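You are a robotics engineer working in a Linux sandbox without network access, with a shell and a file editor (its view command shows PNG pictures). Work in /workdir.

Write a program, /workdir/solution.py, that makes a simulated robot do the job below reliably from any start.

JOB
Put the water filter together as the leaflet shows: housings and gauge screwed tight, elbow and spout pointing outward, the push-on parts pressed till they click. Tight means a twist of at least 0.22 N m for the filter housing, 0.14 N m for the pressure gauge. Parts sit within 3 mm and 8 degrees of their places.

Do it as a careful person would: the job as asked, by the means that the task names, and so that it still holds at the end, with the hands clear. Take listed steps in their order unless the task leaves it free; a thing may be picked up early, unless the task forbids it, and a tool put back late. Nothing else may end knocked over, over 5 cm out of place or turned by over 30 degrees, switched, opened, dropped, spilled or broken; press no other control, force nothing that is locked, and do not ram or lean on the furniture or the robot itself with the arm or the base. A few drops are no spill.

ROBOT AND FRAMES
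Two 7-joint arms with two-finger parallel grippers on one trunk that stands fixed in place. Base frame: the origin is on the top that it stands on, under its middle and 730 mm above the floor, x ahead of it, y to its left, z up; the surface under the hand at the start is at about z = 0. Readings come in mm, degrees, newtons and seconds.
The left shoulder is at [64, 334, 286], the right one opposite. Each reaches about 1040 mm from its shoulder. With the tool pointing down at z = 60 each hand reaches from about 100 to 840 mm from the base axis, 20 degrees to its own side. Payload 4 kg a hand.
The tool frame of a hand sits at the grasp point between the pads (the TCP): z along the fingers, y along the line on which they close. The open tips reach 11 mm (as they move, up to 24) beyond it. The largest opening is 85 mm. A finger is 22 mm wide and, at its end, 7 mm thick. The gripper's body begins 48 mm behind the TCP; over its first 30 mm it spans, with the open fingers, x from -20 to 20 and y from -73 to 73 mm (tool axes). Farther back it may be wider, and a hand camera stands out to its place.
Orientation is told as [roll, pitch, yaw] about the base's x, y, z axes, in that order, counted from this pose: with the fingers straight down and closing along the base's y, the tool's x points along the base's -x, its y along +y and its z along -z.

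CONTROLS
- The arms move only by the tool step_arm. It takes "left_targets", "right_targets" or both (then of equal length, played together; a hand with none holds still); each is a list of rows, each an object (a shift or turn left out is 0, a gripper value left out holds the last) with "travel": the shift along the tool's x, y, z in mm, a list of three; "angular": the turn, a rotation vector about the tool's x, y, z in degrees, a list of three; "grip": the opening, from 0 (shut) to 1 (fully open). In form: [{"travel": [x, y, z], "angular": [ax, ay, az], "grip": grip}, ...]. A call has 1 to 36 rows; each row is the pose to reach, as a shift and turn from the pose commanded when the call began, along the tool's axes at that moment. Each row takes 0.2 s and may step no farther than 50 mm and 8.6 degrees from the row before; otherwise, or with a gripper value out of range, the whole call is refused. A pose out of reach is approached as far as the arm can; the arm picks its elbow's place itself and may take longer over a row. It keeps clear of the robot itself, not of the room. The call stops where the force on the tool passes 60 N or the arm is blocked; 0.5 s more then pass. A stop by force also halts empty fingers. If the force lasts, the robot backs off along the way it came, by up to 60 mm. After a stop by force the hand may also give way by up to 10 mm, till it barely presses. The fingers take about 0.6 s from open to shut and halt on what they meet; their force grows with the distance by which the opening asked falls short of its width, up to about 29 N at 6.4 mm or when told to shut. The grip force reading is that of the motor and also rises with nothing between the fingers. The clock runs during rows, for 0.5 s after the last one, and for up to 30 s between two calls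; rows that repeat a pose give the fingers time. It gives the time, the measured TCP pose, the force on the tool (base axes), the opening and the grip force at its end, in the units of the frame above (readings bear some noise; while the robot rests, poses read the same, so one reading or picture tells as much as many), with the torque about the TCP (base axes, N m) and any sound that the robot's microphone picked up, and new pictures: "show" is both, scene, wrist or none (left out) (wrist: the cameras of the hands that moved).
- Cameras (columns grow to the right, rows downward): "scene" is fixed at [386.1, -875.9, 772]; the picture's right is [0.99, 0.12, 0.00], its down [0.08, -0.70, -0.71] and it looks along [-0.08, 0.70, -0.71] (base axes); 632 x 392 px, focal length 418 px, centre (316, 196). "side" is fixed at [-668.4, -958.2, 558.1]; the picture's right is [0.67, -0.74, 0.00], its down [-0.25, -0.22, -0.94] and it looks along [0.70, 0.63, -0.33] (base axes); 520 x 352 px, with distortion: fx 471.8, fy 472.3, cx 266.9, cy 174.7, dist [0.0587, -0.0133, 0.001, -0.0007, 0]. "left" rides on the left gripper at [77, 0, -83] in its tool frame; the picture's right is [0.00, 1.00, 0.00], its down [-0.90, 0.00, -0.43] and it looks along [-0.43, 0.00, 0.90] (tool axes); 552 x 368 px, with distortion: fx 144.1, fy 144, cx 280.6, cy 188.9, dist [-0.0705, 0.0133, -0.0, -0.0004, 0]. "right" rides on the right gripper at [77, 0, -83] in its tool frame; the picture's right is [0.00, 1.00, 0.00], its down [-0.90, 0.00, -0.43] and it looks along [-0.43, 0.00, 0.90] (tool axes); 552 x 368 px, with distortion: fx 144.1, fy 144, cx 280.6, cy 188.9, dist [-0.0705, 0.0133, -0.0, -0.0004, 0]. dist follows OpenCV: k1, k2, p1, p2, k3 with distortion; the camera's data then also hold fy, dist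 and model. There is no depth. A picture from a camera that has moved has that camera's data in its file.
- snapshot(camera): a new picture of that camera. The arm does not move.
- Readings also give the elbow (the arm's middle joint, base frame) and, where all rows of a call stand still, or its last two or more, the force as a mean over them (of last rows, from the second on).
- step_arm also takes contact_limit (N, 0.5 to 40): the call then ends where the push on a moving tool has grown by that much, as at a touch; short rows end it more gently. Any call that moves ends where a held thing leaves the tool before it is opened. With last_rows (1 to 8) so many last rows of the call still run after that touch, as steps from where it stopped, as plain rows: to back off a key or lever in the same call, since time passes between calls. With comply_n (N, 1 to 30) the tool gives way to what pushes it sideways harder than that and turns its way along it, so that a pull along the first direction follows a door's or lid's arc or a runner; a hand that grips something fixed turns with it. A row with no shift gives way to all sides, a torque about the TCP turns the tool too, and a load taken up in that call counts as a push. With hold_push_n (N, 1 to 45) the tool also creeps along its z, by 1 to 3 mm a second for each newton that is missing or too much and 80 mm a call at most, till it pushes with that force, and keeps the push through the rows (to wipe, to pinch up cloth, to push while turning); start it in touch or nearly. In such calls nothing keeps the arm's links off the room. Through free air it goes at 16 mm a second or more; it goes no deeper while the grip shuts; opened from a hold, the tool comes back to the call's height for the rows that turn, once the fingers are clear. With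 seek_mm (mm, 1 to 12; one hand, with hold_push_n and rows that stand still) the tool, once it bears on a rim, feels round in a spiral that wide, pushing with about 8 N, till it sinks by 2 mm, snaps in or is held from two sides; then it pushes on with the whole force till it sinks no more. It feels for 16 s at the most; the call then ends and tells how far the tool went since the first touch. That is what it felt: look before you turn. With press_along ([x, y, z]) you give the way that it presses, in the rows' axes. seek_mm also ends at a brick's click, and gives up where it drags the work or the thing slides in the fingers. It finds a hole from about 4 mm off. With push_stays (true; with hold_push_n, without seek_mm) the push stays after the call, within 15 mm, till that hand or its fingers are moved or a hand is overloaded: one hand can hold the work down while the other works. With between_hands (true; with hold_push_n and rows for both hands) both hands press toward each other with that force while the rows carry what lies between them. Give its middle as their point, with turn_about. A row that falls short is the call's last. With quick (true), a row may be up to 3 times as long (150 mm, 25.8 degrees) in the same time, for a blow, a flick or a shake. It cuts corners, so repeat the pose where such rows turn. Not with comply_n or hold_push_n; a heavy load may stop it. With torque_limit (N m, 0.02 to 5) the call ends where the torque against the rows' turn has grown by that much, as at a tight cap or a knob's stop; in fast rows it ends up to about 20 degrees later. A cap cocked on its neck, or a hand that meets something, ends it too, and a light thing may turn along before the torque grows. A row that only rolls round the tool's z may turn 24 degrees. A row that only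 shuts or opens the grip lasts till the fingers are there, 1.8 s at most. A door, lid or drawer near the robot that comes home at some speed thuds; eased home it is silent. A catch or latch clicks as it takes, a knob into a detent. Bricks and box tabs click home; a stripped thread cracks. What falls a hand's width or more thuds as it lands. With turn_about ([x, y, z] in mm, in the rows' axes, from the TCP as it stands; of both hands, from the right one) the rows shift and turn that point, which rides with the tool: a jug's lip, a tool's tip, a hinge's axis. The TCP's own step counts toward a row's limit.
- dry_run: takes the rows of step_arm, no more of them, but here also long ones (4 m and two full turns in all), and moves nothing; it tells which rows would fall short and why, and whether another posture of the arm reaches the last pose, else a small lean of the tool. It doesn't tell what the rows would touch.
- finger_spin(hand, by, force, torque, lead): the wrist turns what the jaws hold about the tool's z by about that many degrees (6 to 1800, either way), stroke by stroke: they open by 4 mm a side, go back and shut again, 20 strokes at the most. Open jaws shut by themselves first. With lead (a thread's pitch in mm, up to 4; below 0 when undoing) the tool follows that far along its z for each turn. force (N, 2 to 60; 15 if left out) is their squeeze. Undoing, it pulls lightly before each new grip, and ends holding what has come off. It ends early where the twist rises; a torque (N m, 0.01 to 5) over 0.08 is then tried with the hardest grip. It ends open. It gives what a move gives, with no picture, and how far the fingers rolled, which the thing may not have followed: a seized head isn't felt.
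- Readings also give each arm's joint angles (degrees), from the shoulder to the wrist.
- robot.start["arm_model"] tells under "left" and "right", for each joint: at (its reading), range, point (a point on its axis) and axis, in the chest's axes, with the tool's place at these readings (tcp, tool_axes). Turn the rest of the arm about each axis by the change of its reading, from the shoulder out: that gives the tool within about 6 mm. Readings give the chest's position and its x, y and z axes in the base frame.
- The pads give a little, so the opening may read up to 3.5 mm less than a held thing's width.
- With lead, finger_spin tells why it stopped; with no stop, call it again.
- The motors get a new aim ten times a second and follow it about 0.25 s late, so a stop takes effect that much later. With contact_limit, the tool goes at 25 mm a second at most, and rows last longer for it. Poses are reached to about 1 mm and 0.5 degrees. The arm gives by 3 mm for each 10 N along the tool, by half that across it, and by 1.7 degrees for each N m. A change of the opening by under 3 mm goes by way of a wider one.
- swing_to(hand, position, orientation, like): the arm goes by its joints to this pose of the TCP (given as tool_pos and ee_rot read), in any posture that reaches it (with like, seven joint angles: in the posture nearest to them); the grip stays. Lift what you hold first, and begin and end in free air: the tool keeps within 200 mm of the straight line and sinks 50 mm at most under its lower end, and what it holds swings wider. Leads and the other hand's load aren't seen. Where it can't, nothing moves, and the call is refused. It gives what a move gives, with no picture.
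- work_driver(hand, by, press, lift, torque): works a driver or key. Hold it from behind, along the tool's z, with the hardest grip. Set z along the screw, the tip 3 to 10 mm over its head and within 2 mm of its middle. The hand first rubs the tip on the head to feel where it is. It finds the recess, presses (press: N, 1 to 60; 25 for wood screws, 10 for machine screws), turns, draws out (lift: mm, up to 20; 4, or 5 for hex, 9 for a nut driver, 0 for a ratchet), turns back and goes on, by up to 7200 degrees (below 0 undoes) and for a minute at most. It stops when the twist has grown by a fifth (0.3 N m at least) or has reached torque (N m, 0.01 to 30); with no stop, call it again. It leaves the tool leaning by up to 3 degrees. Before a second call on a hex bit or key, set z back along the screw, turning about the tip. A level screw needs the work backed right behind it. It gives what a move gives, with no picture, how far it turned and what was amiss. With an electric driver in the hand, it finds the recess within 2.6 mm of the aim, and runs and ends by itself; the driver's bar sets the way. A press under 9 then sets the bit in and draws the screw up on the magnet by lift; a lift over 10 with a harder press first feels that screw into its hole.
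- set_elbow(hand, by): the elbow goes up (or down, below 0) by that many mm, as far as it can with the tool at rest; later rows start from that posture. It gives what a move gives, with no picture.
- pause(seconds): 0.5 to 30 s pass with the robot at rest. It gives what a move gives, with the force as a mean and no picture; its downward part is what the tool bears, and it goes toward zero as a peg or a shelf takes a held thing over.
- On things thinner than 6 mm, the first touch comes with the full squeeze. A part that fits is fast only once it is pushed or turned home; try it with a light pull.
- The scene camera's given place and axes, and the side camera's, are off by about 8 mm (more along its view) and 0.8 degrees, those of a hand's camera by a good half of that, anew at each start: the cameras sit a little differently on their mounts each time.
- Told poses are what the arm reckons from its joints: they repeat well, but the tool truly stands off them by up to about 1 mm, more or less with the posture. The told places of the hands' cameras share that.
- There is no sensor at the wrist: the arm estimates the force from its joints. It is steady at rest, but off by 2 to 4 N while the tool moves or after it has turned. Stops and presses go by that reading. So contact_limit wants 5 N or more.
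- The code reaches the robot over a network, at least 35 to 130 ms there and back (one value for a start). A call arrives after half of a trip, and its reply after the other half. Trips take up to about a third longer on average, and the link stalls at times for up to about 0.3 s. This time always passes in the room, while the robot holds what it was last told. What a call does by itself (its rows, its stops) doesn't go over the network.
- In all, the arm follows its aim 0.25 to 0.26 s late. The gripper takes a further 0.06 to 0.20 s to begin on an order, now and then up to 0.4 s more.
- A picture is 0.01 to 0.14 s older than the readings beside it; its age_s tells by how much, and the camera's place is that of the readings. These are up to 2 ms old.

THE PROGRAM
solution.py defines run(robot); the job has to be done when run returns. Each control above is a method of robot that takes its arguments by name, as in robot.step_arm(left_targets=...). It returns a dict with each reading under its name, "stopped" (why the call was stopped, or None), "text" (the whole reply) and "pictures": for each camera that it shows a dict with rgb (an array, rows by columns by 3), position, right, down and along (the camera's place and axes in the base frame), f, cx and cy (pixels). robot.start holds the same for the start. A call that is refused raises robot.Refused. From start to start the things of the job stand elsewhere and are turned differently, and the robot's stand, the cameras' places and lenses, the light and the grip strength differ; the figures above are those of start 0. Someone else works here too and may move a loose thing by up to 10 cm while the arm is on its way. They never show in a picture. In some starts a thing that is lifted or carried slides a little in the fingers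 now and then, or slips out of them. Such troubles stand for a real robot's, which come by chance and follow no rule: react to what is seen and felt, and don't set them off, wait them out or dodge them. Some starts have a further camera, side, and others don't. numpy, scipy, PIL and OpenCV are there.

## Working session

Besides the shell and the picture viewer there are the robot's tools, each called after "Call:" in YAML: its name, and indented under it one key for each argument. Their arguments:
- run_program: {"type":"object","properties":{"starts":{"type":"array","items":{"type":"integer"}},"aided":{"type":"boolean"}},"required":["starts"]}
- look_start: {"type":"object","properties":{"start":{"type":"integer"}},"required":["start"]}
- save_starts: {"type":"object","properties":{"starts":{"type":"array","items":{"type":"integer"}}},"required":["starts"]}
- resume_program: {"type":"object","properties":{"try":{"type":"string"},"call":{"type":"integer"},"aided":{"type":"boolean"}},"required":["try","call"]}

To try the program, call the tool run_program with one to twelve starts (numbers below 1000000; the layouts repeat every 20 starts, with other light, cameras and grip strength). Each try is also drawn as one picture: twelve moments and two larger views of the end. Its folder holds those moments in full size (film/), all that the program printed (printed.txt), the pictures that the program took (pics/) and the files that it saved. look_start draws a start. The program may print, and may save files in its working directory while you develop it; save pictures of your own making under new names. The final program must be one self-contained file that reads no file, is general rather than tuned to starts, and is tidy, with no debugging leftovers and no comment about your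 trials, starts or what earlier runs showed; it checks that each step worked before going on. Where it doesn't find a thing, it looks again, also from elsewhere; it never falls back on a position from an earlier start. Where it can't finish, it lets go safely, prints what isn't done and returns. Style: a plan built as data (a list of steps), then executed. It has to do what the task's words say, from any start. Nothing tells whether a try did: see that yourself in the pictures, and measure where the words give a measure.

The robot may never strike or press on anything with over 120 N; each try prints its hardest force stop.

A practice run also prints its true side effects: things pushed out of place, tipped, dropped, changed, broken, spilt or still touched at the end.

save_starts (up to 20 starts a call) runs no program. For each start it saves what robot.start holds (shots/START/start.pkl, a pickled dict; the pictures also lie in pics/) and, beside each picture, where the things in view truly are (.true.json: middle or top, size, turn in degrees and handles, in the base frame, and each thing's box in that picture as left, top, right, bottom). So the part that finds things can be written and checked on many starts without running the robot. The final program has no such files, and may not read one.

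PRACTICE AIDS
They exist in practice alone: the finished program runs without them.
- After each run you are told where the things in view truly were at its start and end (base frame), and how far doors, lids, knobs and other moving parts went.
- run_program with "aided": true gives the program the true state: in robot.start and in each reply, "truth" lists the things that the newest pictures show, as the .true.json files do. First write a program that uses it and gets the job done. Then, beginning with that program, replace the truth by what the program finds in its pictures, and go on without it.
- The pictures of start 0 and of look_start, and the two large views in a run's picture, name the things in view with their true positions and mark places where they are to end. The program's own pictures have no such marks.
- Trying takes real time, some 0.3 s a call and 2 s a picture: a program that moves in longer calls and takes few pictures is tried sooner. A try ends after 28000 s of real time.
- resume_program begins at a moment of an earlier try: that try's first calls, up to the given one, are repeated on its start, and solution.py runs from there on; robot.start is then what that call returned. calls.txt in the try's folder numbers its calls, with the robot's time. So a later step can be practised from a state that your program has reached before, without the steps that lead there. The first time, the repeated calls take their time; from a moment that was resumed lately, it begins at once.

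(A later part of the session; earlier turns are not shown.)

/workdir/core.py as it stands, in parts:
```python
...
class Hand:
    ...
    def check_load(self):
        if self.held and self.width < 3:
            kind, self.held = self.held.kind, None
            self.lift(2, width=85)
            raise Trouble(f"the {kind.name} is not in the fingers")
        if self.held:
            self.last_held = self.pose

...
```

Call:
run_program:
  starts: [44,72,50,48,65,46,58,62,63,69,71,79]
  aided: true

```text
start 44: the program ran to its end; ended at 2530 s after 1225 calls; force stops 0; side effects: wf housing2 on the floor; picture: runs/034_start44/film.png
truly, at the start (base frame, mm): filter base middle [532.0, -127.0, 28.0], turned 179.0 degrees; sealing ring middle [776.0, -474.0, 19.0], turned -43.0 degrees; white cartridge middle [538.0, -573.0, 49.0], turned -45.0 degrees; centering cap middle [381.0, -329.0, 8.0], turned -138.0 degrees; sealing ring middle [718.0, -419.0, 19.0], turned -43.0 degrees; black cartridge middle [484.0, -529.0, 49.0], turned 12.0 degrees; centering cap middle [599.0, -490.0, 8.0], turned -6.0 degrees; sealing ring middle [660.0, -364.0, 19.0], turned -43.0 degrees; green cartridge middle [468.0, -446.0, 49.0], turned 103.0 degrees; centering cap middle [809.0, -242.0, 8.0], turned 127.0 degrees; inlet screen middle [365.0, -267.0, 12.0], turned 153.0 degrees; spout collar middle [110.0, -7.0, 4.0], turned -106.0 degrees; filter housing middle [109.0, -209.0, 62.0], turned -96.0 degrees; filter housing middle [231.0, -332.0, 62.0], turned -80.0 degrees; filter housing middle [376.0, 46.0, 62.0], turned 110.0 degrees; inlet elbow middle [315.0, 126.0, 20.0], turned -40.0 degrees
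truly, at the end (base frame, mm): filter base middle [532.0, -127.0, 28.0], turned 179.0 degrees; sealing ring middle [446.0, -155.0, 28.0], turned -25.0 degrees; white cartridge middle [617.0, -159.0, 90.0], turned 4.0 degrees; centering cap middle [532.0, -157.0, 139.0], turned -99.0 degrees; sealing ring middle [531.0, -156.0, 28.0], turned -14.0 degrees; black cartridge middle [532.0, -157.0, 90.0], turned -61.0 degrees; centering cap middle [617.0, -159.0, 139.0], turned 37.0 degrees; sealing ring middle [617.0, -158.0, 28.0], turned -1.0 degrees; green cartridge middle [447.0, -155.0, 90.0], turned 152.0 degrees; centering cap middle [447.0, -155.0, 139.0], turned 148.0 degrees; inlet screen middle [649.0, -83.0, 38.0], turned 75.0 degrees; spout collar middle [417.0, -79.0, 30.0], turned 44.0 degrees; filter housing middle [532.0, -157.0, 92.0], turned -112.0 degrees; filter housing middle [617.0, -158.0, 92.0], turned 137.0 degrees; filter housing middle [1521.0, 822.0, -702.0], turned -2.0 degrees; inlet elbow middle [658.0, -83.0, 46.0], turned 179.0 degrees
recovered black cartridge 507
recovered filter housing 300
FAILED 11  no filter housing was found
recovered month marker 306
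recovered inlet elbow 151
real 4687

start 72: the program ran to its end; ended at 2333 s after 1337 calls; force stops 0; side effects: none; picture: runs/034_start72/film.png
truly, at the start (base frame, mm): filter base middle [246.0, 484.0, 28.0], turned -89.0 degrees; sealing ring middle [229.0, 849.0, 19.0], turned 97.0 degrees; white cartridge middle [393.0, 522.0, 49.0], turned 11.0 degrees; centering cap middle [71.0, 559.0, 8.0], turned 119.0 degrees; sealing ring middle [239.0, 769.0, 19.0], turned 97.0 degrees; black cartridge middle [422.0, 838.0, 49.0], turned -92.0 degrees; centering cap middle [345.0, 757.0, 8.0], turned 35.0 degrees; sealing ring middle [249.0, 690.0, 19.0], turned 97.0 degrees; green cartridge middle [66.0, 849.0, 49.0], turned -61.0 degrees; centering cap middle [523.0, 518.0, 8.0], turned 157.0 degrees; inlet screen middle [102.0, 492.0, 12.0], turned -107.0 degrees; spout collar middle [350.0, 281.0, 4.0], turned -93.0 degrees; filter housing middle [340.0, 150.0, 62.0], turned -27.0 degrees; filter housing middle [498.0, 126.0, 62.0], turned 122.0 degrees; filter housing middle [348.0, 60.0, 62.0], turned -75.0 degrees; inlet elbow middle [414.0, 439.0, 20.0], turned 164.0 degrees
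truly, at the end (base frame, mm): filter base middle [370.0, 476.0, 28.0], turned -95.0 degrees; sealing ring middle [394.0, 388.0, 28.0], turned -14.0 degrees; white cartridge middle [407.0, 558.0, 90.0], turned 16.0 degrees; centering cap middle [394.0, 389.0, 139.0], turned 39.0 degrees; sealing ring middle [400.0, 474.0, 28.0], turned 102.0 degrees; black cartridge middle [400.0, 474.0, 90.0], turned -151.0 degrees; centering cap middle [401.0, 474.0, 139.0], turned 0.0 degrees; sealing ring middle [408.0, 558.0, 28.0], turned 92.0 degrees; green cartridge middle [394.0, 389.0, 90.0], turned -116.0 degrees; centering cap middle [407.0, 558.0, 139.0], turned 172.0 degrees; spout collar middle [316.0, 364.0, 30.0], turned 45.0 degrees; filter housing middle [407.0, 558.0, 92.0], turned 139.0 degrees; filter housing middle [400.0, 473.0, 92.0], turned -77.0 degrees; filter housing middle [286.0, -8.0, 28.0], turned -97.0 degrees; inlet elbow middle [334.0, 604.0, 46.0], turned -94.0 degrees; pressure gauge middle [329.0, 539.0, 43.0], turned 45.0 degrees
recovered sealing ring 99
recovered black cartridge 191
recovered filter housing 329
FAILED 11  no filter housing was found
REF 924 swing_to it found no way there; nothing moved
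recovered spout 123
real 4609

start 50: the program ran to its end; ended at 2453 s after 1203 calls; force stops 0; side effects: none; picture: runs/034_start50/film.png
truly, at the start (base frame, mm): filter base middle [255.0, -120.0, 28.0], turned -90.0 degrees; sealing ring middle [196.0, 233.0, 19.0], turned 93.0 degrees; white cartridge middle [323.0, 61.0, 49.0], turned 99.0 degrees; centering cap middle [400.0, -132.0, 8.0], turned -65.0 degrees; sealing ring middle [200.0, 153.0, 19.0], turned 93.0 degrees; black cartridge middle [312.0, 311.0, 49.0], turned 64.0 degrees; centering cap middle [327.0, 146.0, 8.0], turned -162.0 degrees; sealing ring middle [203.0, 73.0, 19.0], turned 93.0 degrees; green cartridge middle [428.0, 88.0, 49.0], turned -177.0 degrees; centering cap middle [98.0, 27.0, 8.0], turned -31.0 degrees; inlet screen middle [338.0, -440.0, 12.0], turned -180.0 degrees; spout collar middle [139.0, -193.0, 4.0], turned -164.0 degrees; filter housing middle [303.0, -338.0, 62.0], turned -55.0 degrees; filter housing middle [502.0, -547.0, 62.0], turned -59.0 degrees; filter housing middle [27.0, -503.0, 62.0], turned -35.0 degrees; inlet elbow middle [154.0, -418.0, 20.0], turned 80.0 degrees
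truly, at the end (base frame, mm): filter base middle [255.0, -119.0, 28.0], turned -90.0 degrees; sealing ring middle [285.0, -119.0, 28.0], turned 152.0 degrees; white cartridge middle [286.0, -34.0, 90.0], turned 89.0 degrees; centering cap middle [285.0, -34.0, 139.0], turned -50.0 degrees; sealing ring middle [286.0, -35.0, 28.0], turned 92.0 degrees; black cartridge middle [285.0, -119.0, 90.0], turned 1.0 degrees; centering cap middle [285.0, -119.0, 139.0], turned -171.0 degrees; sealing ring middle [285.0, -204.0, 28.0], turned 91.0 degrees; green cartridge middle [285.0, -204.0, 90.0], turned 143.0 degrees; centering cap middle [284.0, -204.0, 139.0], turned -10.0 degrees; inlet screen middle [210.0, -2.0, 38.0], turned -140.0 degrees; spout collar middle [208.0, -235.0, 30.0], turned -99.0 degrees; filter housing middle [342.0, -402.0, 28.0], turned 65.0 degrees; filter housing middle [286.0, -35.0, 92.0], turned 105.0 degrees; filter housing middle [285.0, -120.0, 92.0], turned -158.0 degrees; inlet elbow middle [210.0, 6.0, 46.0], turned -91.0 degrees
recovered black cartridge 160
recovered filter housing 307
FAILED 11  no filter housing was found
recovered spout collar 71
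  swing 933 : the held thing left the tool; the
REF 964 swing_to it found no way there; nothing moved
FAILED 17  the right hand did not get where it was sent
recovered spout 347
real 4480

start 48: the program ran to its end; ended at 3679 s after 1589 calls; force stops 2, the hardest at 68 N; side effects: none; picture: runs/034_start48/film.png
truly, at the start (base frame, mm): filter base middle [269.0, 72.0, 28.0], turned -93.0 degrees; sealing ring middle [259.0, 466.0, 19.0], turned 96.0 degrees; white cartridge middle [428.0, 112.0, 49.0], turned -81.0 degrees; centering cap middle [422.0, 451.0, 8.0], turned 67.0 degrees; sealing ring middle [267.0, 386.0, 19.0], turned 96.0 degrees; black cartridge middle [18.0, 244.0, 49.0], turned -1.0 degrees; centering cap middle [525.0, 104.0, 8.0], turned 114.0 degrees; sealing ring middle [276.0, 307.0, 19.0], turned 96.0 degrees; green cartridge middle [422.0, 319.0, 49.0], turned -72.0 degrees; centering cap middle [108.0, 412.0, 8.0], turned 176.0 degrees; inlet screen middle [378.0, -143.0, 12.0], turned -24.0 degrees; spout collar middle [144.0, 6.0, 4.0], turned -171.0 degrees; filter housing middle [275.0, -145.0, 62.0], turned -58.0 degrees; filter housing middle [283.0, -421.0, 62.0], turned 52.0 degrees; filter housing middle [98.0, -228.0, 62.0], turned -28.0 degrees; inlet elbow middle [386.0, 42.0, 20.0], turned -93.0 degrees
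truly, at the end (base frame, mm): filter base middle [269.0, 73.0, 28.0], turned -93.0 degrees; sealing ring middle [303.0, 157.0, 28.0], turned 3.0 degrees; white cartridge middle [380.0, 139.0, 32.0], turned -119.0 degrees; centering cap middle [296.0, -13.0, 139.0], turned 54.0 degrees; sealing ring middle [296.0, -13.0, 28.0], turned 33.0 degrees; black cartridge middle [299.0, 72.0, 90.0], turned -176.0 degrees; centering cap middle [299.0, 72.0, 139.0], turned 132.0 degrees; sealing ring middle [299.0, 73.0, 28.0], turned 103.0 degrees; green cartridge middle [296.0, -13.0, 90.0], turned -95.0 degrees; centering cap middle [108.0, 412.0, 8.0], turned 176.0 degrees; inlet screen middle [509.0, 40.0, 7.0], turned -50.0 degrees; spout collar middle [219.0, -41.0, 30.0], turned 85.0 degrees; filter housing middle [303.0, 157.0, 92.0], turned 86.0 degrees; filter housing middle [299.0, 72.0, 92.0], turned -151.0 degrees; filter housing middle [450.0, -15.0, 62.0], turned 83.0 degrees; inlet elbow middle [229.0, 201.0, 46.0], turned -92.0 degrees
FAILED 3 dropped no white cartridge was found
REF 620 swing_to it found no way there; nothing moved
FAILED 11 dropped no filter housing was found
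FAILED 14 dropped the right hand did not get where it was sent
  swing 1196 : the held thing left the tool; the
FAILED 16  too many calls
real 6097

start 65: the program ran to its end; ended at 2467 s after 1224 calls; force stops 0; side effects: none; picture: runs/034_start65/film.png
truly, at the start (base frame, mm): filter base middle [255.0, 30.0, 28.0], turned -90.0 degrees; sealing ring middle [207.0, 444.0, 19.0], turned 88.0 degrees; white cartridge middle [96.0, 65.0, 49.0], turned 74.0 degrees; centering cap middle [16.0, 134.0, 8.0], turned -120.0 degrees; sealing ring middle [204.0, 364.0, 19.0], turned 88.0 degrees; black cartridge middle [353.0, 236.0, 49.0], turned 93.0 degrees; centering cap middle [444.0, 42.0, 8.0], turned 173.0 degrees; sealing ring middle [201.0, 285.0, 19.0], turned 88.0 degrees; green cartridge middle [447.0, -36.0, 49.0], turned -11.0 degrees; centering cap middle [316.0, 327.0, 8.0], turned 12.0 degrees; inlet screen middle [381.0, 153.0, 12.0], turned 8.0 degrees; spout collar middle [239.0, -175.0, 4.0], turned -156.0 degrees; filter housing middle [441.0, -114.0, 62.0], turned -10.0 degrees; filter housing middle [351.0, -308.0, 62.0], turned -85.0 degrees; filter housing middle [187.0, -296.0, 62.0], turned 105.0 degrees; inlet elbow middle [153.0, -156.0, 20.0], turned 143.0 degrees
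truly, at the end (base frame, mm): filter base middle [256.0, 28.0, 28.0], turned -92.0 degrees; sealing ring middle [288.0, 112.0, 28.0], turned 5.0 degrees; white cartridge middle [288.0, 113.0, 90.0], turned -96.0 degrees; centering cap middle [284.0, -57.0, 139.0], turned -170.0 degrees; sealing ring middle [283.0, -58.0, 28.0], turned 25.0 degrees; black cartridge middle [285.0, 27.0, 90.0], turned 92.0 degrees; centering cap middle [285.0, 28.0, 139.0], turned 162.0 degrees; sealing ring middle [286.0, 28.0, 28.0], turned 177.0 degrees; green cartridge middle [283.0, -57.0, 90.0], turned -23.0 degrees; centering cap middle [289.0, 113.0, 139.0], turned -30.0 degrees; inlet screen middle [213.0, 145.0, 38.0], turned 47.0 degrees; spout collar middle [207.0, -87.0, 30.0], turned 164.0 degrees; filter housing middle [288.0, 113.0, 92.0], turned 108.0 degrees; filter housing middle [286.0, 28.0, 92.0], turned 43.0 degrees; filter housing middle [166.0, -198.0, 28.0], turned 1.0 degrees; inlet elbow middle [42.0, -47.0, 13.0], turned -45.0 degrees
recovered white cartridge 236
FAILED 11 dropped no filter housing was found
recovered pressure gauge 288
recovered valve knob 80
REF 1116 swing_to it found no way there; nothing moved
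FAILED 18  the inlet elbow is out of reach
real 4629

start 46: the program ran to its end; ended at 3132 s after 1645 calls; force stops 0; side effects: none; picture: runs/034_start46/film.png
truly, at the start (base frame, mm): filter base middle [278.0, 245.0, 28.0], turned -90.0 degrees; sealing ring middle [217.0, 660.0, 19.0], turned 90.0 degrees; white cartridge middle [514.0, 363.0, 49.0], turned 36.0 degrees; centering cap middle [33.0, 693.0, 8.0], turned 99.0 degrees; sealing ring middle [217.0, 580.0, 19.0], turned 90.0 degrees; black cartridge middle [-19.0, 418.0, 49.0], turned -63.0 degrees; centering cap middle [57.0, 489.0, 8.0], turned -101.0 degrees; sealing ring middle [218.0, 500.0, 19.0], turned 90.0 degrees; green cartridge middle [434.0, 259.0, 49.0], turned -145.0 degrees; centering cap middle [297.0, 551.0, 8.0], turned 78.0 degrees; inlet screen middle [377.0, -18.0, 12.0], turned -124.0 degrees; spout collar middle [219.0, 27.0, 4.0], turned -84.0 degrees; filter housing middle [417.0, 347.0, 62.0], turned -62.0 degrees; filter housing middle [64.0, 193.0, 62.0], turned 1.0 degrees; filter housing middle [254.0, -38.0, 62.0], turned -89.0 degrees; inlet elbow middle [471.0, 141.0, 20.0], turned 98.0 degrees
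truly, at the end (base frame, mm): filter base middle [291.0, 207.0, 28.0], turned -94.0 degrees; sealing ring middle [321.0, 205.0, 28.0], turned 22.0 degrees; white cartridge middle [563.0, 444.0, 20.0], turned -30.0 degrees; centering cap middle [321.0, 206.0, 139.0], turned -26.0 degrees; sealing ring middle [326.0, 291.0, 28.0], turned -1.0 degrees; black cartridge middle [321.0, 206.0, 90.0], turned 164.0 degrees; centering cap middle [57.0, 489.0, 8.0], turned -101.0 degrees; sealing ring middle [315.0, 120.0, 28.0], turned 27.0 degrees; green cartridge middle [315.0, 120.0, 90.0], turned -179.0 degrees; centering cap middle [316.0, 120.0, 139.0], turned -85.0 degrees; spout collar middle [238.0, 95.0, 30.0], turned -88.0 degrees; filter housing middle [326.0, 290.0, 92.0], turned 54.0 degrees; filter housing middle [88.0, 106.0, 28.0], turned -3.0 degrees; filter housing middle [320.0, 205.0, 92.0], turned -32.0 degrees; inlet elbow middle [253.0, 335.0, 46.0], turned -93.0 degrees; pressure gauge middle [249.0, 270.0, 43.0], turned -41.0 degrees
FAILED 3 dropped no white cartridge was found
FAILED 11 dropped no filter housing was found
REF 1030 swing_to it found no way there; nothing moved
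  swing 1085  the held thing left the tool; the 
FAILED 17  too many calls
recovered inlet elbow 264
FAILED 19 dropped too many calls
real 5323

start 58: the program ran to its end; ended at 3889 s after 1569 calls; force stops 0; side effects: none; picture: runs/034_start58/film.png
truly, at the start (base frame, mm): filter base middle [243.0, 367.0, 28.0], turned -88.0 degrees; sealing ring middle [104.0, 713.0, 19.0], turned 89.0 degrees; white cartridge middle [411.0, 425.0, 49.0], turned 104.0 degrees; centering cap middle [320.0, 659.0, 8.0], turned 142.0 degrees; sealing ring middle [102.0, 633.0, 19.0], turned 89.0 degrees; black cartridge middle [339.0, 758.0, 49.0], turned -65.0 degrees; centering cap middle [393.0, 627.0, 8.0], turned -82.0 degrees; sealing ring middle [101.0, 553.0, 19.0], turned 89.0 degrees; green cartridge middle [274.0, 567.0, 49.0], turned -170.0 degrees; centering cap middle [276.0, 929.0, 8.0], turned -110.0 degrees; inlet screen middle [154.0, -1.0, 12.0], turned 26.0 degrees; spout collar middle [55.0, 166.0, 4.0], turned 14.0 degrees; filter housing middle [393.0, 279.0, 62.0], turned -56.0 degrees; filter housing middle [564.0, 210.0, 62.0], turned 56.0 degrees; filter housing middle [237.0, 26.0, 62.0], turned -141.0 degrees; inlet elbow middle [420.0, 362.0, 20.0], turned 96.0 degrees
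truly, at the end (base frame, mm): filter base middle [402.0, 295.0, 28.0], turned -95.0 degrees; sealing ring middle [439.0, 378.0, 28.0], turned 82.0 degrees; white cartridge middle [306.0, 144.0, 18.0], turned 85.0 degrees; centering cap middle [270.0, 592.0, 8.0], turned 169.0 degrees; sealing ring middle [432.0, 293.0, 28.0], turned 6.0 degrees; black cartridge middle [432.0, 293.0, 90.0], turned -80.0 degrees; centering cap middle [397.0, 561.0, 8.0], turned -90.0 degrees; sealing ring middle [426.0, 208.0, 28.0], turned 24.0 degrees; green cartridge middle [362.0, 634.0, 18.0], turned 90.0 degrees; centering cap middle [432.0, 292.0, 139.0], turned 125.0 degrees; inlet screen middle [366.0, 414.0, 38.0], turned -79.0 degrees; spout collar middle [346.0, 184.0, 30.0], turned -11.0 degrees; filter housing middle [425.0, 208.0, 92.0], turned 119.0 degrees; filter housing middle [432.0, 292.0, 92.0], turned 10.0 degrees; filter housing middle [439.0, 377.0, 92.0], turned 44.0 degrees; inlet elbow middle [367.0, 423.0, 46.0], turned -94.0 degrees
FAILED 3 dropped no white cartridge was found
FAILED 5  no green cartridge was found
recovered filter housing 164
REF 931 swing_to it found no way there; nothing moved
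recovered inlet screen 346
FAILED 19  no spout was found
real 6429

start 62: the program ran to its end; ended at 2894 s after 1252 calls; force stops 1, the hardest at 60 N; side effects: wf housing0 was dropped, not set down; wf gauge was dropped, not set down; wf mineral was dropped, not set down; picture: runs/034_start62/film.png
truly, at the start (base frame, mm): filter base middle [254.0, 132.0, 28.0], turned -88.0 degrees; sealing ring middle [227.0, 548.0, 19.0], turned 87.0 degrees; white cartridge middle [401.0, 236.0, 49.0], turned 94.0 degrees; centering cap middle [130.0, 406.0, 8.0], turned 131.0 degrees; sealing ring middle [222.0, 468.0, 19.0], turned 87.0 degrees; black cartridge middle [374.0, 483.0, 49.0], turned -86.0 degrees; centering cap middle [427.0, 322.0, 8.0], turned -2.0 degrees; sealing ring middle [217.0, 389.0, 19.0], turned 87.0 degrees; green cartridge middle [370.0, 404.0, 49.0], turned -8.0 degrees; centering cap middle [87.0, 596.0, 8.0], turned -68.0 degrees; inlet screen middle [131.0, 186.0, 12.0], turned 4.0 degrees; spout collar middle [165.0, -298.0, 4.0], turned 58.0 degrees; filter housing middle [85.0, -87.0, 62.0], turned 83.0 degrees; filter housing middle [324.0, -60.0, 62.0], turned -104.0 degrees; filter housing middle [346.0, -204.0, 62.0], turned -56.0 degrees; inlet elbow middle [490.0, 106.0, 20.0], turned 0.0 degrees
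truly, at the end (base frame, mm): filter base middle [254.0, 132.0, 28.0], turned -89.0 degrees; white cartridge middle [282.0, 218.0, 90.0], turned 85.0 degrees; centering cap middle [286.0, 48.0, 139.0], turned 54.0 degrees; sealing ring middle [284.0, 132.0, 28.0], turned 8.0 degrees; black cartridge middle [284.0, 133.0, 90.0], turned -165.0 degrees; centering cap middle [283.0, 133.0, 139.0], turned -29.0 degrees; sealing ring middle [286.0, 47.0, 28.0], turned 3.0 degrees; green cartridge middle [286.0, 48.0, 90.0], turned -173.0 degrees; centering cap middle [281.0, 218.0, 139.0], turned -177.0 degrees; inlet screen middle [206.0, 247.0, 38.0], turned -115.0 degrees; spout collar middle [211.0, 15.0, 30.0], turned 58.0 degrees; filter housing middle [86.0, -258.0, 27.0], turned 76.0 degrees; filter housing middle [284.0, 132.0, 92.0], turned -27.0 degrees; filter housing middle [282.0, 217.0, 92.0], turned 94.0 degrees; inlet elbow middle [205.0, 256.0, 46.0], turned -89.0 degrees; pressure gauge middle [428.0, -270.0, 14.0], turned 116.0 degrees
recovered sealing ring 110
recovered green cartridge 155
REF 559 swing_to it found no way there; nothing moved
FAILED 11 dropped the filter housing is out of reach
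  swing 880  the force on the tool passed its l
  swing 885  the held thing left the tool; the 
  swing 886  the held thing left the tool; the 
FAILED 15 dropped no pressure gauge was found
Not done: the part under the valve knob has unlatched.
real 5278

start 63: the program ran to its end; ended at 2323 s after 1280 calls; force stops 0; side effects: none; picture: runs/034_start63/film.png
truly, at the start (base frame, mm): filter base middle [335.0, -209.0, 28.0], turned -7.0 degrees; sealing ring middle [148.0, 104.0, 19.0], turned 92.0 degrees; white cartridge middle [258.0, 61.0, 49.0], turned -17.0 degrees; centering cap middle [329.0, 104.0, 8.0], turned -115.0 degrees; sealing ring middle [151.0, 24.0, 19.0], turned 92.0 degrees; black cartridge middle [366.0, -9.0, 49.0], turned 26.0 degrees; centering cap middle [363.0, -78.0, 8.0], turned -167.0 degrees; sealing ring middle [155.0, -56.0, 19.0], turned 92.0 degrees; green cartridge middle [237.0, -58.0, 49.0], turned 165.0 degrees; centering cap middle [335.0, 182.0, 8.0], turned -60.0 degrees; inlet screen middle [133.0, -235.0, 12.0], turned 38.0 degrees; spout collar middle [164.0, -371.0, 4.0], turned 12.0 degrees; filter housing middle [403.0, -363.0, 62.0], turned 17.0 degrees; filter housing middle [74.0, -440.0, 62.0], turned -26.0 degrees; filter housing middle [315.0, -408.0, 62.0], turned -121.0 degrees; inlet elbow middle [180.0, -479.0, 20.0], turned 87.0 degrees
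truly, at the end (base frame, mm): filter base middle [335.0, -209.0, 28.0], turned -7.0 degrees; sealing ring middle [422.0, -189.0, 28.0], turned 117.0 degrees; white cartridge middle [255.0, -169.0, 90.0], turned -34.0 degrees; centering cap middle [254.0, -169.0, 139.0], turned -143.0 degrees; sealing ring middle [338.0, -179.0, 28.0], turned 77.0 degrees; black cartridge middle [339.0, -178.0, 90.0], turned 20.0 degrees; centering cap middle [339.0, -179.0, 139.0], turned 173.0 degrees; sealing ring middle [254.0, -169.0, 28.0], turned 96.0 degrees; green cartridge middle [422.0, -188.0, 90.0], turned -94.0 degrees; centering cap middle [436.0, -114.0, 8.0], turned 45.0 degrees; inlet screen middle [215.0, -242.0, 38.0], turned -78.0 degrees; spout collar middle [445.0, -268.0, 30.0], turned -4.0 degrees; filter housing middle [338.0, -179.0, 92.0], turned 62.0 degrees; filter housing middle [423.0, -188.0, 92.0], turned 129.0 degrees; filter housing middle [254.0, -169.0, 92.0], turned 63.0 degrees; inlet elbow middle [205.0, -240.0, 46.0], turned -8.0 degrees
recovered green cartridge 199
recovered centering cap 96
recovered filter housing 504
recovered month marker 83
real 4561

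start 69: the program ran to its end; ended at 3158 s after 1559 calls; force stops 0; side effects: none; picture: runs/034_start69/film.png
truly, at the start (base frame, mm): filter base middle [231.0, 170.0, 28.0], turned -96.0 degrees; sealing ring middle [212.0, 546.0, 19.0], turned 90.0 degrees; white cartridge middle [416.0, 417.0, 49.0], turned 112.0 degrees; centering cap middle [368.0, 151.0, 8.0], turned -21.0 degrees; sealing ring middle [212.0, 466.0, 19.0], turned 90.0 degrees; black cartridge middle [296.0, 477.0, 49.0], turned -111.0 degrees; centering cap middle [394.0, 348.0, 8.0], turned -44.0 degrees; sealing ring middle [212.0, 386.0, 19.0], turned 90.0 degrees; green cartridge middle [379.0, 232.0, 49.0], turned 114.0 degrees; centering cap middle [133.0, 441.0, 8.0], turned 19.0 degrees; inlet screen middle [459.0, 272.0, 12.0], turned -80.0 degrees; spout collar middle [390.0, -148.0, 4.0], turned -133.0 degrees; filter housing middle [75.0, -153.0, 62.0], turned -152.0 degrees; filter housing middle [326.0, -52.0, 62.0], turned 122.0 degrees; filter housing middle [281.0, -308.0, 62.0], turned 67.0 degrees; inlet elbow middle [437.0, -38.0, 20.0], turned 174.0 degrees
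truly, at the end (base frame, mm): filter base middle [241.0, 150.0, 28.0], turned -101.0 degrees; sealing ring middle [288.0, 227.0, 28.0], turned -2.0 degrees; white cartridge middle [288.0, 227.0, 90.0], turned -122.0 degrees; centering cap middle [271.0, 144.0, 139.0], turned -32.0 degrees; sealing ring middle [271.0, 145.0, 28.0], turned -12.0 degrees; black cartridge middle [271.0, 144.0, 90.0], turned 167.0 degrees; centering cap middle [288.0, 228.0, 139.0], turned -64.0 degrees; sealing ring middle [254.0, 60.0, 28.0], turned 39.0 degrees; green cartridge middle [254.0, 60.0, 90.0], turned 83.0 degrees; centering cap middle [254.0, 60.0, 139.0], turned -93.0 degrees; inlet screen middle [218.0, 272.0, 38.0], turned -113.0 degrees; spout collar middle [173.0, 45.0, 30.0], turned 171.0 degrees; filter housing middle [271.0, 144.0, 92.0], turned -112.0 degrees; filter housing middle [415.0, -122.0, 27.0], turned -158.0 degrees; filter housing middle [287.0, 227.0, 92.0], turned -165.0 degrees; inlet elbow middle [317.0, -92.0, 20.0], turned 35.0 degrees
recovered white cartridge 162
recovered filter housing 354
FAILED 11  no filter housing was found
  swing 864  the arm was blocked; the commanded
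  swing 988  the held thing left the tool; the 
FAILED 13  too many calls
recovered month marker 95
FAILED 18 dropped too many calls
real 5688

start 71: the program ran to its end; ended at 2062 s after 1061 calls; force stops 0; side effects: none; picture: runs/034_start71/film.png
truly, at the start (base frame, mm): filter base middle [255.0, 148.0, 28.0], turned -88.0 degrees; sealing ring middle [200.0, 532.0, 19.0], turned 91.0 degrees; white cartridge middle [311.0, 354.0, 49.0], turned -124.0 degrees; centering cap middle [114.0, 131.0, 8.0], turned 161.0 degrees; sealing ring middle [201.0, 452.0, 19.0], turned 91.0 degrees; black cartridge middle [441.0, 454.0, 49.0], turned -72.0 degrees; centering cap middle [422.0, 607.0, 8.0], turned -93.0 degrees; sealing ring middle [203.0, 372.0, 19.0], turned 91.0 degrees; green cartridge middle [399.0, 241.0, 49.0], turned 119.0 degrees; centering cap middle [427.0, 354.0, 8.0], turned 89.0 degrees; inlet screen middle [88.0, 71.0, 12.0], turned -83.0 degrees; spout collar middle [126.0, -156.0, 4.0], turned -143.0 degrees; filter housing middle [334.0, -62.0, 62.0], turned -93.0 degrees; filter housing middle [400.0, 135.0, 62.0], turned -110.0 degrees; filter housing middle [135.0, -52.0, 62.0], turned 83.0 degrees; inlet elbow middle [32.0, -167.0, 20.0], turned -7.0 degrees
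truly, at the end (base frame, mm): filter base middle [254.0, 150.0, 28.0], turned -88.0 degrees; sealing ring middle [281.0, 235.0, 28.0], turned 12.0 degrees; white cartridge middle [390.0, 336.0, 18.0], turned -91.0 degrees; centering cap middle [287.0, 66.0, 139.0], turned 153.0 degrees; sealing ring middle [285.0, 150.0, 28.0], turned 2.0 degrees; black cartridge middle [285.0, 150.0, 90.0], turned -170.0 degrees; centering cap middle [284.0, 151.0, 139.0], turned -165.0 degrees; sealing ring middle [287.0, 65.0, 28.0], turned 43.0 degrees; green cartridge middle [287.0, 66.0, 90.0], turned 111.0 degrees; centering cap middle [482.0, 364.0, 8.0], turned 52.0 degrees; inlet screen middle [205.0, 264.0, 38.0], turned -141.0 degrees; spout collar middle [212.0, 32.0, 30.0], turned 80.0 degrees; filter housing middle [284.0, 151.0, 92.0], turned 6.0 degrees; filter housing middle [281.0, 236.0, 92.0], turned 30.0 degrees; filter housing middle [287.0, 66.0, 92.0], turned 95.0 degrees; inlet elbow middle [204.0, 273.0, 46.0], turned -89.0 degrees
FAILED 3 dropped no white cartridge was found
recovered centering cap 97
recovered filter housing 208
recovered month marker 111
real 3983

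start 79: the program ran to its end; ended at 2300 s after 1253 calls; force stops 0; side effects: none; picture: runs/034_start79/film.png
truly, at the start (base frame, mm): filter base middle [255.0, 180.0, 28.0], turned -90.0 degrees; sealing ring middle [233.0, 540.0, 19.0], turned 87.0 degrees; white cartridge middle [318.0, 452.0, 49.0], turned -82.0 degrees; centering cap middle [44.0, 453.0, 8.0], turned -76.0 degrees; sealing ring middle [229.0, 460.0, 19.0], turned 87.0 degrees; black cartridge middle [270.0, 724.0, 49.0], turned -151.0 degrees; centering cap middle [387.0, 148.0, 8.0], turned -146.0 degrees; sealing ring middle [225.0, 380.0, 19.0], turned 87.0 degrees; green cartridge middle [25.0, 244.0, 49.0], turned 93.0 degrees; centering cap middle [433.0, 224.0, 8.0], turned -111.0 degrees; inlet screen middle [353.0, -101.0, 12.0], turned 104.0 degrees; spout collar middle [320.0, -17.0, 4.0], turned -130.0 degrees; filter housing middle [421.0, -21.0, 62.0], turned 82.0 degrees; filter housing middle [220.0, -179.0, 62.0], turned 62.0 degrees; filter housing middle [457.0, -273.0, 62.0], turned -113.0 degrees; inlet elbow middle [478.0, 153.0, 20.0], turned -28.0 degrees
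truly, at the end (base frame, mm): filter base middle [262.0, 182.0, 28.0], turned -91.0 degrees; sealing ring middle [293.0, 266.0, 28.0], turned 17.0 degrees; white cartridge middle [279.0, 448.0, 30.0], turned -89.0 degrees; centering cap middle [44.0, 453.0, 8.0], turned -76.0 degrees; sealing ring middle [292.0, 182.0, 28.0], turned 7.0 degrees; black cartridge middle [293.0, 182.0, 90.0], turned 108.0 degrees; centering cap middle [292.0, 182.0, 139.0], turned -147.0 degrees; sealing ring middle [292.0, 97.0, 28.0], turned 35.0 degrees; green cartridge middle [292.0, 97.0, 90.0], turned -77.0 degrees; centering cap middle [292.0, 97.0, 139.0], turned -36.0 degrees; spout collar middle [215.0, 67.0, 30.0], turned -109.0 degrees; filter housing middle [419.0, -82.0, 28.0], turned 14.0 degrees; filter housing middle [293.0, 267.0, 92.0], turned -116.0 degrees; filter housing middle [292.0, 182.0, 92.0], turned 4.0 degrees; inlet elbow middle [217.0, 308.0, 46.0], turned -90.0 degrees; pressure gauge middle [217.0, 243.0, 43.0], turned -120.0 degrees
FAILED 3 dropped no white cartridge was found
REF 354 swing_to it found no way there; nothing moved
recovered centering cap 76
recovered filter housing 329
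FAILED 11  no filter housing was found
recovered spout collar 86
real 4119
```

```bash
cd /workdir && for r in runs/034*; do echo "== ${r#*start}: $(grep -E 'DROP|TROUBLE' $r/trace.txt | sed -E 's/\|[0-9]+\]//; s/TROUBLE the //; s/ \[.*//; s/ is not in the fingers/!/; s/hand did not get where it was sent/MISS/' | tr '\n' ' ' | sed -E 's/\[([0-9]+) DROP [a-z ]+\[[0-9]+ /[\1 D:/g')"; done
```

```text
== 44: [145 D:black cartridge! [402 D:filter housing! [624 TROUBLE no filter housing was found [903 D:month marker! [1080 D:inlet elbow! 
== 46: [67 right MISS [246 D:white cartridge! [364 TROUBLE no white cartridge was found [625 D:filter housing! [771 TROUBLE no filter housing was found [1086 valve knob! [1241 valve knob does not go on [1281 TROUBLE too many calls [1311 D:inlet elbow! [1421 D:spout! [1519 spout could not be picked up [1582 spout could not be picked up [1636 TROUBLE too many calls 
== 48: [163 D:white cartridge! [283 TROUBLE no white cartridge was found [593 D:filter housing! [630 filter housing! [780 TROUBLE no filter housing was found [855 D:inlet screen! [905 right MISS [917 left MISS [951 left MISS [964 right MISS [1197 month marker! [1414 TROUBLE too many calls 
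== 50: [180 D:black cartridge! [381 D:filter housing! [639 TROUBLE no filter housing was found [654 D:spout collar! [934 valve knob! [959 right MISS [971 right MISS [981 right MISS [991 right MISS [1010 right MISS [1072 D:spout! 
== 58: [137 filter base did not get to its place [237 D:white cartridge! [330 TROUBLE no white cartridge was found [372 green cartridge! [418 green cartridge! [513 TROUBLE no green cartridge was found [684 D:filter housing! [960 D:inlet screen! [1561 TROUBLE no spout was found 
== 62: [53 D:sealing ring! [216 D:green cartridge! [524 D:filter housing! [569 filter housing! [596 filter housing is out of reach [609 filter housing is out of reach [613 filter housing is out of reach [728 D:pressure gauge! [822 left MISS [880 left MISS [886 left MISS [1019 TROUBLE no pressure gauge was found 
== 63: [192 D:green cartridge! [333 D:centering cap! [516 D:filter housing! [1112 D:month marker! 
== 65: [163 D:white cartridge! [537 filter housing! [671 TROUBLE no filter housing was found [837 D:pressure gauge! [1045 D:valve knob! [1093 inlet elbow is out of reach [1110 inlet elbow is out of reach [1128 inlet elbow is out of reach [1144 inlet elbow is out of reach [1160 inlet elbow is out of reach [1177 left MISS 
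== 69: [125 filter base did not get to its place [272 D:white cartridge! [493 D:filter housing! [756 TROUBLE no filter housing was found [826 valve is out of reach [864 left MISS [983 left MISS [1054 TROUBLE too many calls [1243 D:month marker! [1295 D:inlet elbow! [1512 TROUBLE too many calls 
== 71: [124 D:white cartridge! [236 TROUBLE no white cartridge was found [314 D:centering cap! [457 D:filter housing! [895 D:month marker! 
== 72: [143 filter base did not get to its place [256 filter base did not get to its place [326 D:sealing ring! [407 D:black cartridge! [676 D:filter housing! [878 TROUBLE no filter housing was found [1274 D:spout! 
== 79: [174 D:white cartridge! [303 TROUBLE no white cartridge was found [407 D:centering cap! [458 D:filter housing! [737 TROUBLE no filter housing was found [757 D:spout collar! 
```

```bash
cd /workdir && cat src/45_finding.py src/47_fallen.py
```

```text
# ---------------------------------------------------------------- finding parts

# Ranges of a pixel's tones: its brightness beside that of the wood around, red over green, green over blue.
COLOURS = {"white": ((0.16, 9), (-0.06, 0.06), (-0.06, 0.08)),
           "grey": ((-0.25, 0.18), (-0.08, 0.03), (-0.1, 0.04)),
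           "chrome": ((-9, 9), (-0.06, 0.07), (-0.08, 0.11)),
           "cream": ((-0.25, 9), (0, 0.11), (0, 0.17)),
           "black": ((-9, -0.5), (-0.06, 0.15), (-0.1, 0.22)),
           "blue": ((-9, 0.1), (-9, -0.04), (-9, -0.15)),
           "green": ((-9, 0.1), (-9, -0.15), (0.12, 9)),
           "red": ((-9, 9), (0.38, 9), (-0.1, 0.25)),
           "yellow": ((-0.1, 9), (0, 0.28), (0.48, 9)),
           "brass": ((-9, 9), (0.08, 0.45), (0.52, 9))}


def per_view(function):
    """Keeps what a function has worked out from a view."""
    def remembered(view, *details):
        if (function, details) not in view.memory:
            view.memory[function, details] = function(view, *details)
        return view.memory[function, details]
    return remembered


@per_view
def shades(view):
    tones = (view.tones() - view.camera.white).astype(np.float32)
    wood = bare_wood(view) * view.open + 1e-4
    tones[..., 0] -= cv2.GaussianBlur(wood * tones[..., 0], (0, 0), 20) / cv2.GaussianBlur(wood, (0, 0), 20)
    return tones


@per_view
def colour_map(view, colour):
    """How well each pixel matches a colour, from 0 to 1.

    "cord" is any thin dark line, and "metal", which mirrors the room, is anything that is unlike the table's wood.
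    """
    tones, wood = shades(view), view.camera.wood[1:].astype(np.float32)
    if colour == "cord":
        return np.clip(5 * cv2.morphologyEx(tones[..., 0], cv2.MORPH_BLACKHAT, np.ones((9, 9))) - 0.4, 0, 1)
    if colour == "metal":
        off_colour = abs(tones[..., 1:] @ wood / (wood @ wood) - 1)
        return np.clip(4 * np.maximum(off_colour, -0.15 - tones[..., 0]) - 1, 0, 1)
    low, high = np.float32(COLOURS[colour]).T
    return np.clip(1 + (np.minimum(tones - low, high - tones) / np.float32([0.12, 0.04, 0.07])).min(2), 0, 1)


@per_view
def candidates(view, kind, level, cell=2.5):
    """Places at which one view shows something like the face of a part that stands on that level."""
    colour, inner, outer, height = kind.face
    eye = view.pose[:3, 3]
    reach = 1.9 * (eye[2] - level - height)
    if reach < 50:
        return []
    grid = lattice(*(eye[:2, None] + np.arange(-reach, reach, cell)), [level + height])[:, :, 0]
    pixels = view.project(grid)
    above = sample(colour_map(view, colour) * view.open, pixels)
    radius = np.linalg.norm(lattice(*[np.arange(-40, 41, cell)] * 2), axis=2)
    face, around = (radius >= inner) & (radius <= outer), abs(radius - outer - 7) < 3
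    score = cv2.filter2D(above, -1, face / face.sum() - around / around.sum())
    peaks = (score > 0.4) & (score == ndimage.maximum_filter(score, 11))
    return list(grid[peaks] - height * UP)


def likeness(view, kind, places, others):
    """For each place: how well its colours match a part's, and how good the view of it is."""
    def share(colour, offsets):
        points = places[:, None] + offsets
        pixels = view.project(points)
        shown = view.shows(pixels)
        for shapes, pose in others:
            shown &= ~hidden(shapes, eye, points.reshape(-1, 3), pose).reshape(shown.shape)
        return (sample(colour_map(view, colour), pixels) * shown).sum(1) / np.maximum(shown.sum(1), 1), shown.mean(1)

    colour, inner, outer, height = kind.face
    eye, ring = view.pose[:3, 3], circle(12)[0]
    face, shown = share(colour, ring * (inner + (outer - inner) * np.tile([[0.35], [0.65]], (6, 1))) + height * UP)
    around, _ = share(colour, ring * (outer + 6) + height * UP)
    ray = eye - places - height * UP
    steep = np.clip(1.7 - 0.7 * np.hypot(ray[:, 0], ray[:, 1]) / np.maximum(ray[:, 2], 1), 0, 1)
    return np.maximum(face - 0.7 * around, 0), shown ** 2 * steep * np.minimum(320 / np.linalg.norm(ray, axis=1), 1)


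def flank_match(views, kind, place):
    """How well the side of a part at that place has the colour of its kind."""
    matches, weights = [0], [0.2]
    for view in views:
        ray = view.pose[:3, 3] - place - 50 * UP
        pixels = view.project(place + kind.radius * unit(ray * (1, 1, 0)) + np.outer((30, 45, 60), UP))
        matches.append(sample(colour_map(view, kind.flank), pixels).mean())
        breadth = np.clip(2 * (np.hypot(*ray[:2]) - 35) / ray[2], 0, 1)
        weights.append(view.shows(pixels).all() * breadth * min(350 / np.linalg.norm(ray), 1) ** 3)
    return np.average(matches, weights=weights)


def arm_match(views, kind, pose):
    """How well a part's arm, at this pose, stands out by its colour."""
    if not kind.arm:
        return 0
    colour, near, far, height = kind.arm
    points = carry(pose, lattice(np.linspace(near, far, 8), (-11, 0, 11), [height]))[:, :, 0]
    return np.mean([sample(colour_map(view, colour) * view.open, view.project(points)) @ (-0.3, 1, -0.3)
                    for view in views])


def fit_standing(views, kind, pose, others=()):
    """Fits an upright part near a pose, trying its headings."""
    if kind.period:
        turned = [pose @ turn(z=yaw) for yaw in range(0, kind.period, 5 if kind.arm else 10)]
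        turned.sort(key=lambda guess: -arm_match(views, kind, guess))
        tries = [fit(views, kind.shapes, guess, (3, 3, 0, 0, 0, 4), (3, 2), others) for guess in turned[:9]]
        pose = max(tries, key=lambda found: found[1] + 0.3 * arm_match(views, kind, found[0]))[0]
    return fit(views, kind.shapes, pose, (4, 4, 0, 0, 0, 6 * bool(kind.period)), (3, 2, 2), others)


def sightings(views, kind, level, allowed, others):
    """Parts of a kind that the views agree on, as (belief, pose); allowed tells where they can be."""
    places = np.array([place for view in views for place in candidates(view, kind, level)]).reshape(-1, 3)
    places = places[allowed(places)]
    if not len(places):
        return []
    match, weight = np.array([likeness(view, kind, places, others) for view in views]).transpose(1, 2, 0)
    agreed = (match * weight).sum(1) / (weight.sum(1) + 0.5)
    found = []
    while agreed.max() > 0.3 and len(found) < 8:
        best = agreed.argmax()
        clear = [views[i] for i in np.argsort(-weight[best] * match[best])[:5] if weight[best, i] > 0]
        pose, _ = fit_standing(clear, kind, shift(*places[best]), others)
        support = np.mean([fit([view], kind.shapes, pose, (2, 2, 0, 0, 0, 0), (3, 2), others)[1] for view in clear[:3]])
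        belief = agreed[best] * support * (flank_match(views, kind, pose[:3, 3]) if kind.flank else 1)
        found.append((belief, pose))
        agreed[np.linalg.norm(places - places[best], axis=1) < 20] = 0
    return found


# ---------------------------------------------------------------- finding parts that have fallen over

class Body:
    """A part as it shows from any side.

    sections are its radii and heights from the underside up; the one at index shown has the colour.
    rests are the ways in which it can lie, each as a tilt and the bearing of its arm from straight down.
    """

    def __init__(self, sections, colour, shown=0, bore=0, rests=((90, 0),), arm=(), shapes=None):
        tops = [top for _, top in sections]
        self.sections = [Cylinder(radius, bottom, top) for (radius, top), bottom in zip(sections, [0, *tops])]
        self.shapes = shapes or [*self.sections, *arm] + [rim(bore, 0)] * (bore > 0)
        self.colour, self.shown, self.bore, self.rests = colour, self.sections[shown], bore, rests
        self.centre = (self.shown.bottom + self.shown.top) / 2 * UP

    def at_rest(self, angle):
        """Its pose on the table at a tilt, with the centre of its coloured section above the origin."""
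        pose = turn(y=angle) @ shift(*-self.centre)
        return shift(z=-self.lowest(pose)) @ pose

    def lowest(self, pose):
        return pose[2, 3] + min(z * pose[2, 2] - section.radius * np.hypot(*pose[2, :2])
                                for section in self.sections for z in (section.bottom, section.top))


BODIES = {**{kind: Body([(18, 16), (17.4, 82), (18, 90), (5.7, 97.5)], colour, 1, 6.5)
             for kind, colour in ((WHITE, "white"), (BLACK, "black"), (GREEN, "green"))},
          HOUSING: Body([(28, 16), (26, 104), (27.7, 124)], "white", 2, 24.2),
          SPOUT: Body([(12.6, 21), (10.3, 139.4)], "metal", 1, 7, ((91, 84), (91, -84)), SPOUT.shapes[2:]),
          ELBOW: Body([(15.4, 39.5)], "metal", 0, 11, ((90, 74), (90, -74), (90, 180), (135, 0)), ELBOW.shapes[2:]),
          VALVE: Body([(8, 20), (3, 31)], "brass", shapes=VALVE.shapes),
          SCREEN: Body([(6.9, 24)], "metal"),
          GAUGE: Body([(11.3, 12), (17.7, 28)], "metal", 1, 0, ((40, 0), (90, 0), (180, 0))),
          CAP: Body([(11.5, 12), (21.3, 15)], "blue", 1, 6.5, ((50, 0),)),
          MARKER: Body([(16.7, 14)], "yellow", 0, 6.3),
          KNOB: Body([(13.8, 18)], "red", 0, 3.5)}


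def colour_plan(views, colour, grid, others):
    """How well the views agree that the points of a grid have a colour."""
    total, weights = 0, 0.1
    for view in views:
        pixels, ray = view.project(grid), view.pose[:3, 3] - grid
        weight = view.shows(pixels) * np.clip(250 * ray[..., 2] / (ray ** 2).sum(2), 0, 1) ** 3
        seen = weight > 0.02
        for shapes, pose in others:
            seen[seen] = ~hidden(shapes, view.pose[:3, 3], grid[seen], pose)
        total, weights = total + seen * weight * sample(colour_map(view, colour), pixels), weights + seen * weight
    return total / weights


def patches(plan, length, width, cell):
    """For each cell of a plan: how well an oblong patch around it stands out, and at which heading."""
    span = np.arange(-32, 33) * cell
    scores, yaws = [], np.arange(0, 180, 6 if length > 50 else 15)
    for yaw in yaws:
        x, y, _ = np.moveaxis(carry(turn(z=-yaw), lattice(span, span, [0])[:, :, 0]), 2, 0)
        outside = np.maximum(abs(x) - length / 2, abs(y) - width / 2)
        masks = (outside < 0) & (abs(y) < 0.3 * width), *((abs(outside - 8) < 3) & side for side in (y < 0, y > 0))
        stripe, *sides = (cv2.filter2D(plan, -1, mask / mask.sum()) for mask in masks)
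        scores.append(stripe - 0.8 * np.maximum(*sides) - 0.5 * np.minimum(*sides))
    return np.max(scores, 0), yaws[np.argmax(scores, 0)]


@per_view
def silhouettes(view, colour):
    """The same view with no edges but those of a colour."""
    plain = copy(view)
    plain.image = np.dstack([40 * colour_map(view, colour)] * 3)
    return plain


def fit_lying(views, kind, pose, others, reaches=(4, 3, 2, 2), loose=0):
    """Refines the pose of a part that lies; loose is the play in its height, slope and roll."""
    frame = shift(*Part(kind, pose).middle()) @ turn(z=np.degrees(np.arctan2(pose[1, 2], pose[0, 2])))

    def moved(p):
        return frame @ nudge(p[:6]) @ inverse(frame) @ pose @ turn(z=p[6])

    p, support = align(views, BODIES[kind].shapes, lambda p, view: inverse(view.pose) @ moved(p),
                       (4, 4, loose, 0, loose, 8, loose * bool(kind.arm)), reaches, others)
    return moved(p), support


def upside_down(views, kind, pose):
    """Whether a flat part that seems to stand has its dark bore on top."""
    if kind not in (CAP, MARKER, KNOB):
        return False
    disc = np.vstack([circle(6 * k)[0] * k / 10 * kind.radius for k in range(1, 7)])
    depths = []
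    for view in views:
        pixels = view.project(carry(pose, disc + kind.height * UP))
        if view.shows(pixels).all():
            depths.append(np.subtract(*np.percentile(sample(shades(view)[..., 0], pixels), (60, 6))))
    return np.median(depths or 0) > 0.33


def lying_sightings(views, kind, level, allowed, others, cell=2.5):
    """Like sightings, for parts that have fallen over."""
    def merit(fitted):
        return fitted[1] + 0.3 * arm_match(near, kind, fitted[0])

    body, found = BODIES[kind], []
    eyes = np.array([view.pose[:3, 3] for view in views])
    spans = [np.arange(min(eyes[:, i] - 1.3 * eyes[:, 2]), max(eyes[:, i] + 1.3 * eyes[:, 2]), cell) for i in (0, 1)]
    grid = lattice(*spans, [level])[:, :, 0]
    plan = colour_plan(views, body.colour, grid + min(kind.width, kind.height) / 2 * UP, others)
    for angle, roll in body.rests:
        rest, shown = body.at_rest(angle), body.shown
        length = abs(rest[0, ::2]) @ (2 * shown.radius, shown.top - shown.bottom)
        play = 8 * max(int(length / 16) - 2, 0)
        score, yaws = patches(plan, length, 2 * shown.radius, cell)
        peaks = (score > 0.3) & (score == ndimage.maximum_filter(score, 25 if length > 50 else 11))
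        peaks[peaks] = allowed(grid[peaks])
        for match, yaw, *place in sorted(zip(score[peaks], yaws[peaks], *grid[peaks].T))[-4:]:
            near = [views[i] for i in np.linalg.norm(eyes - place, axis=1).argsort()[:3]]
            guesses = [shift(*place) @ turn(z=yaw + more) @ rest @ turn(z=roll) @ shift(z=along)
                       for more in range(0, 360, 360 if angle == 180 else 180 if kind.height > 50 else 30)
                       for along in range(-play, play + 1, 8)]
            if body.colour == "metal":
                plain = [silhouettes(view, body.colour) for view in near]
                guesses = [fit_lying(plain, kind, guess, others, (6, 3))[0] for guess in guesses]
            pose, _ = max((fit_lying(near, kind, guess, others, (3, 2)) for guess in guesses), key=merit)
            flat = fit_lying(near, kind, pose, others)
            propped, support = fit_lying(near, kind, flat[0], others, (6, 5, 4, 3, 2, 2), 6 * (len(near) > 1))
            best = max(flat, (propped, support - 0.15), key=merit) if body.lowest(propped) > -2 else flat
            if allowed(carry(best[0], np.outer(np.linspace(0.2, 0.8, 5), kind.height * UP))).all():
                found.append((match * merit(best), best[0]))
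    return found
```

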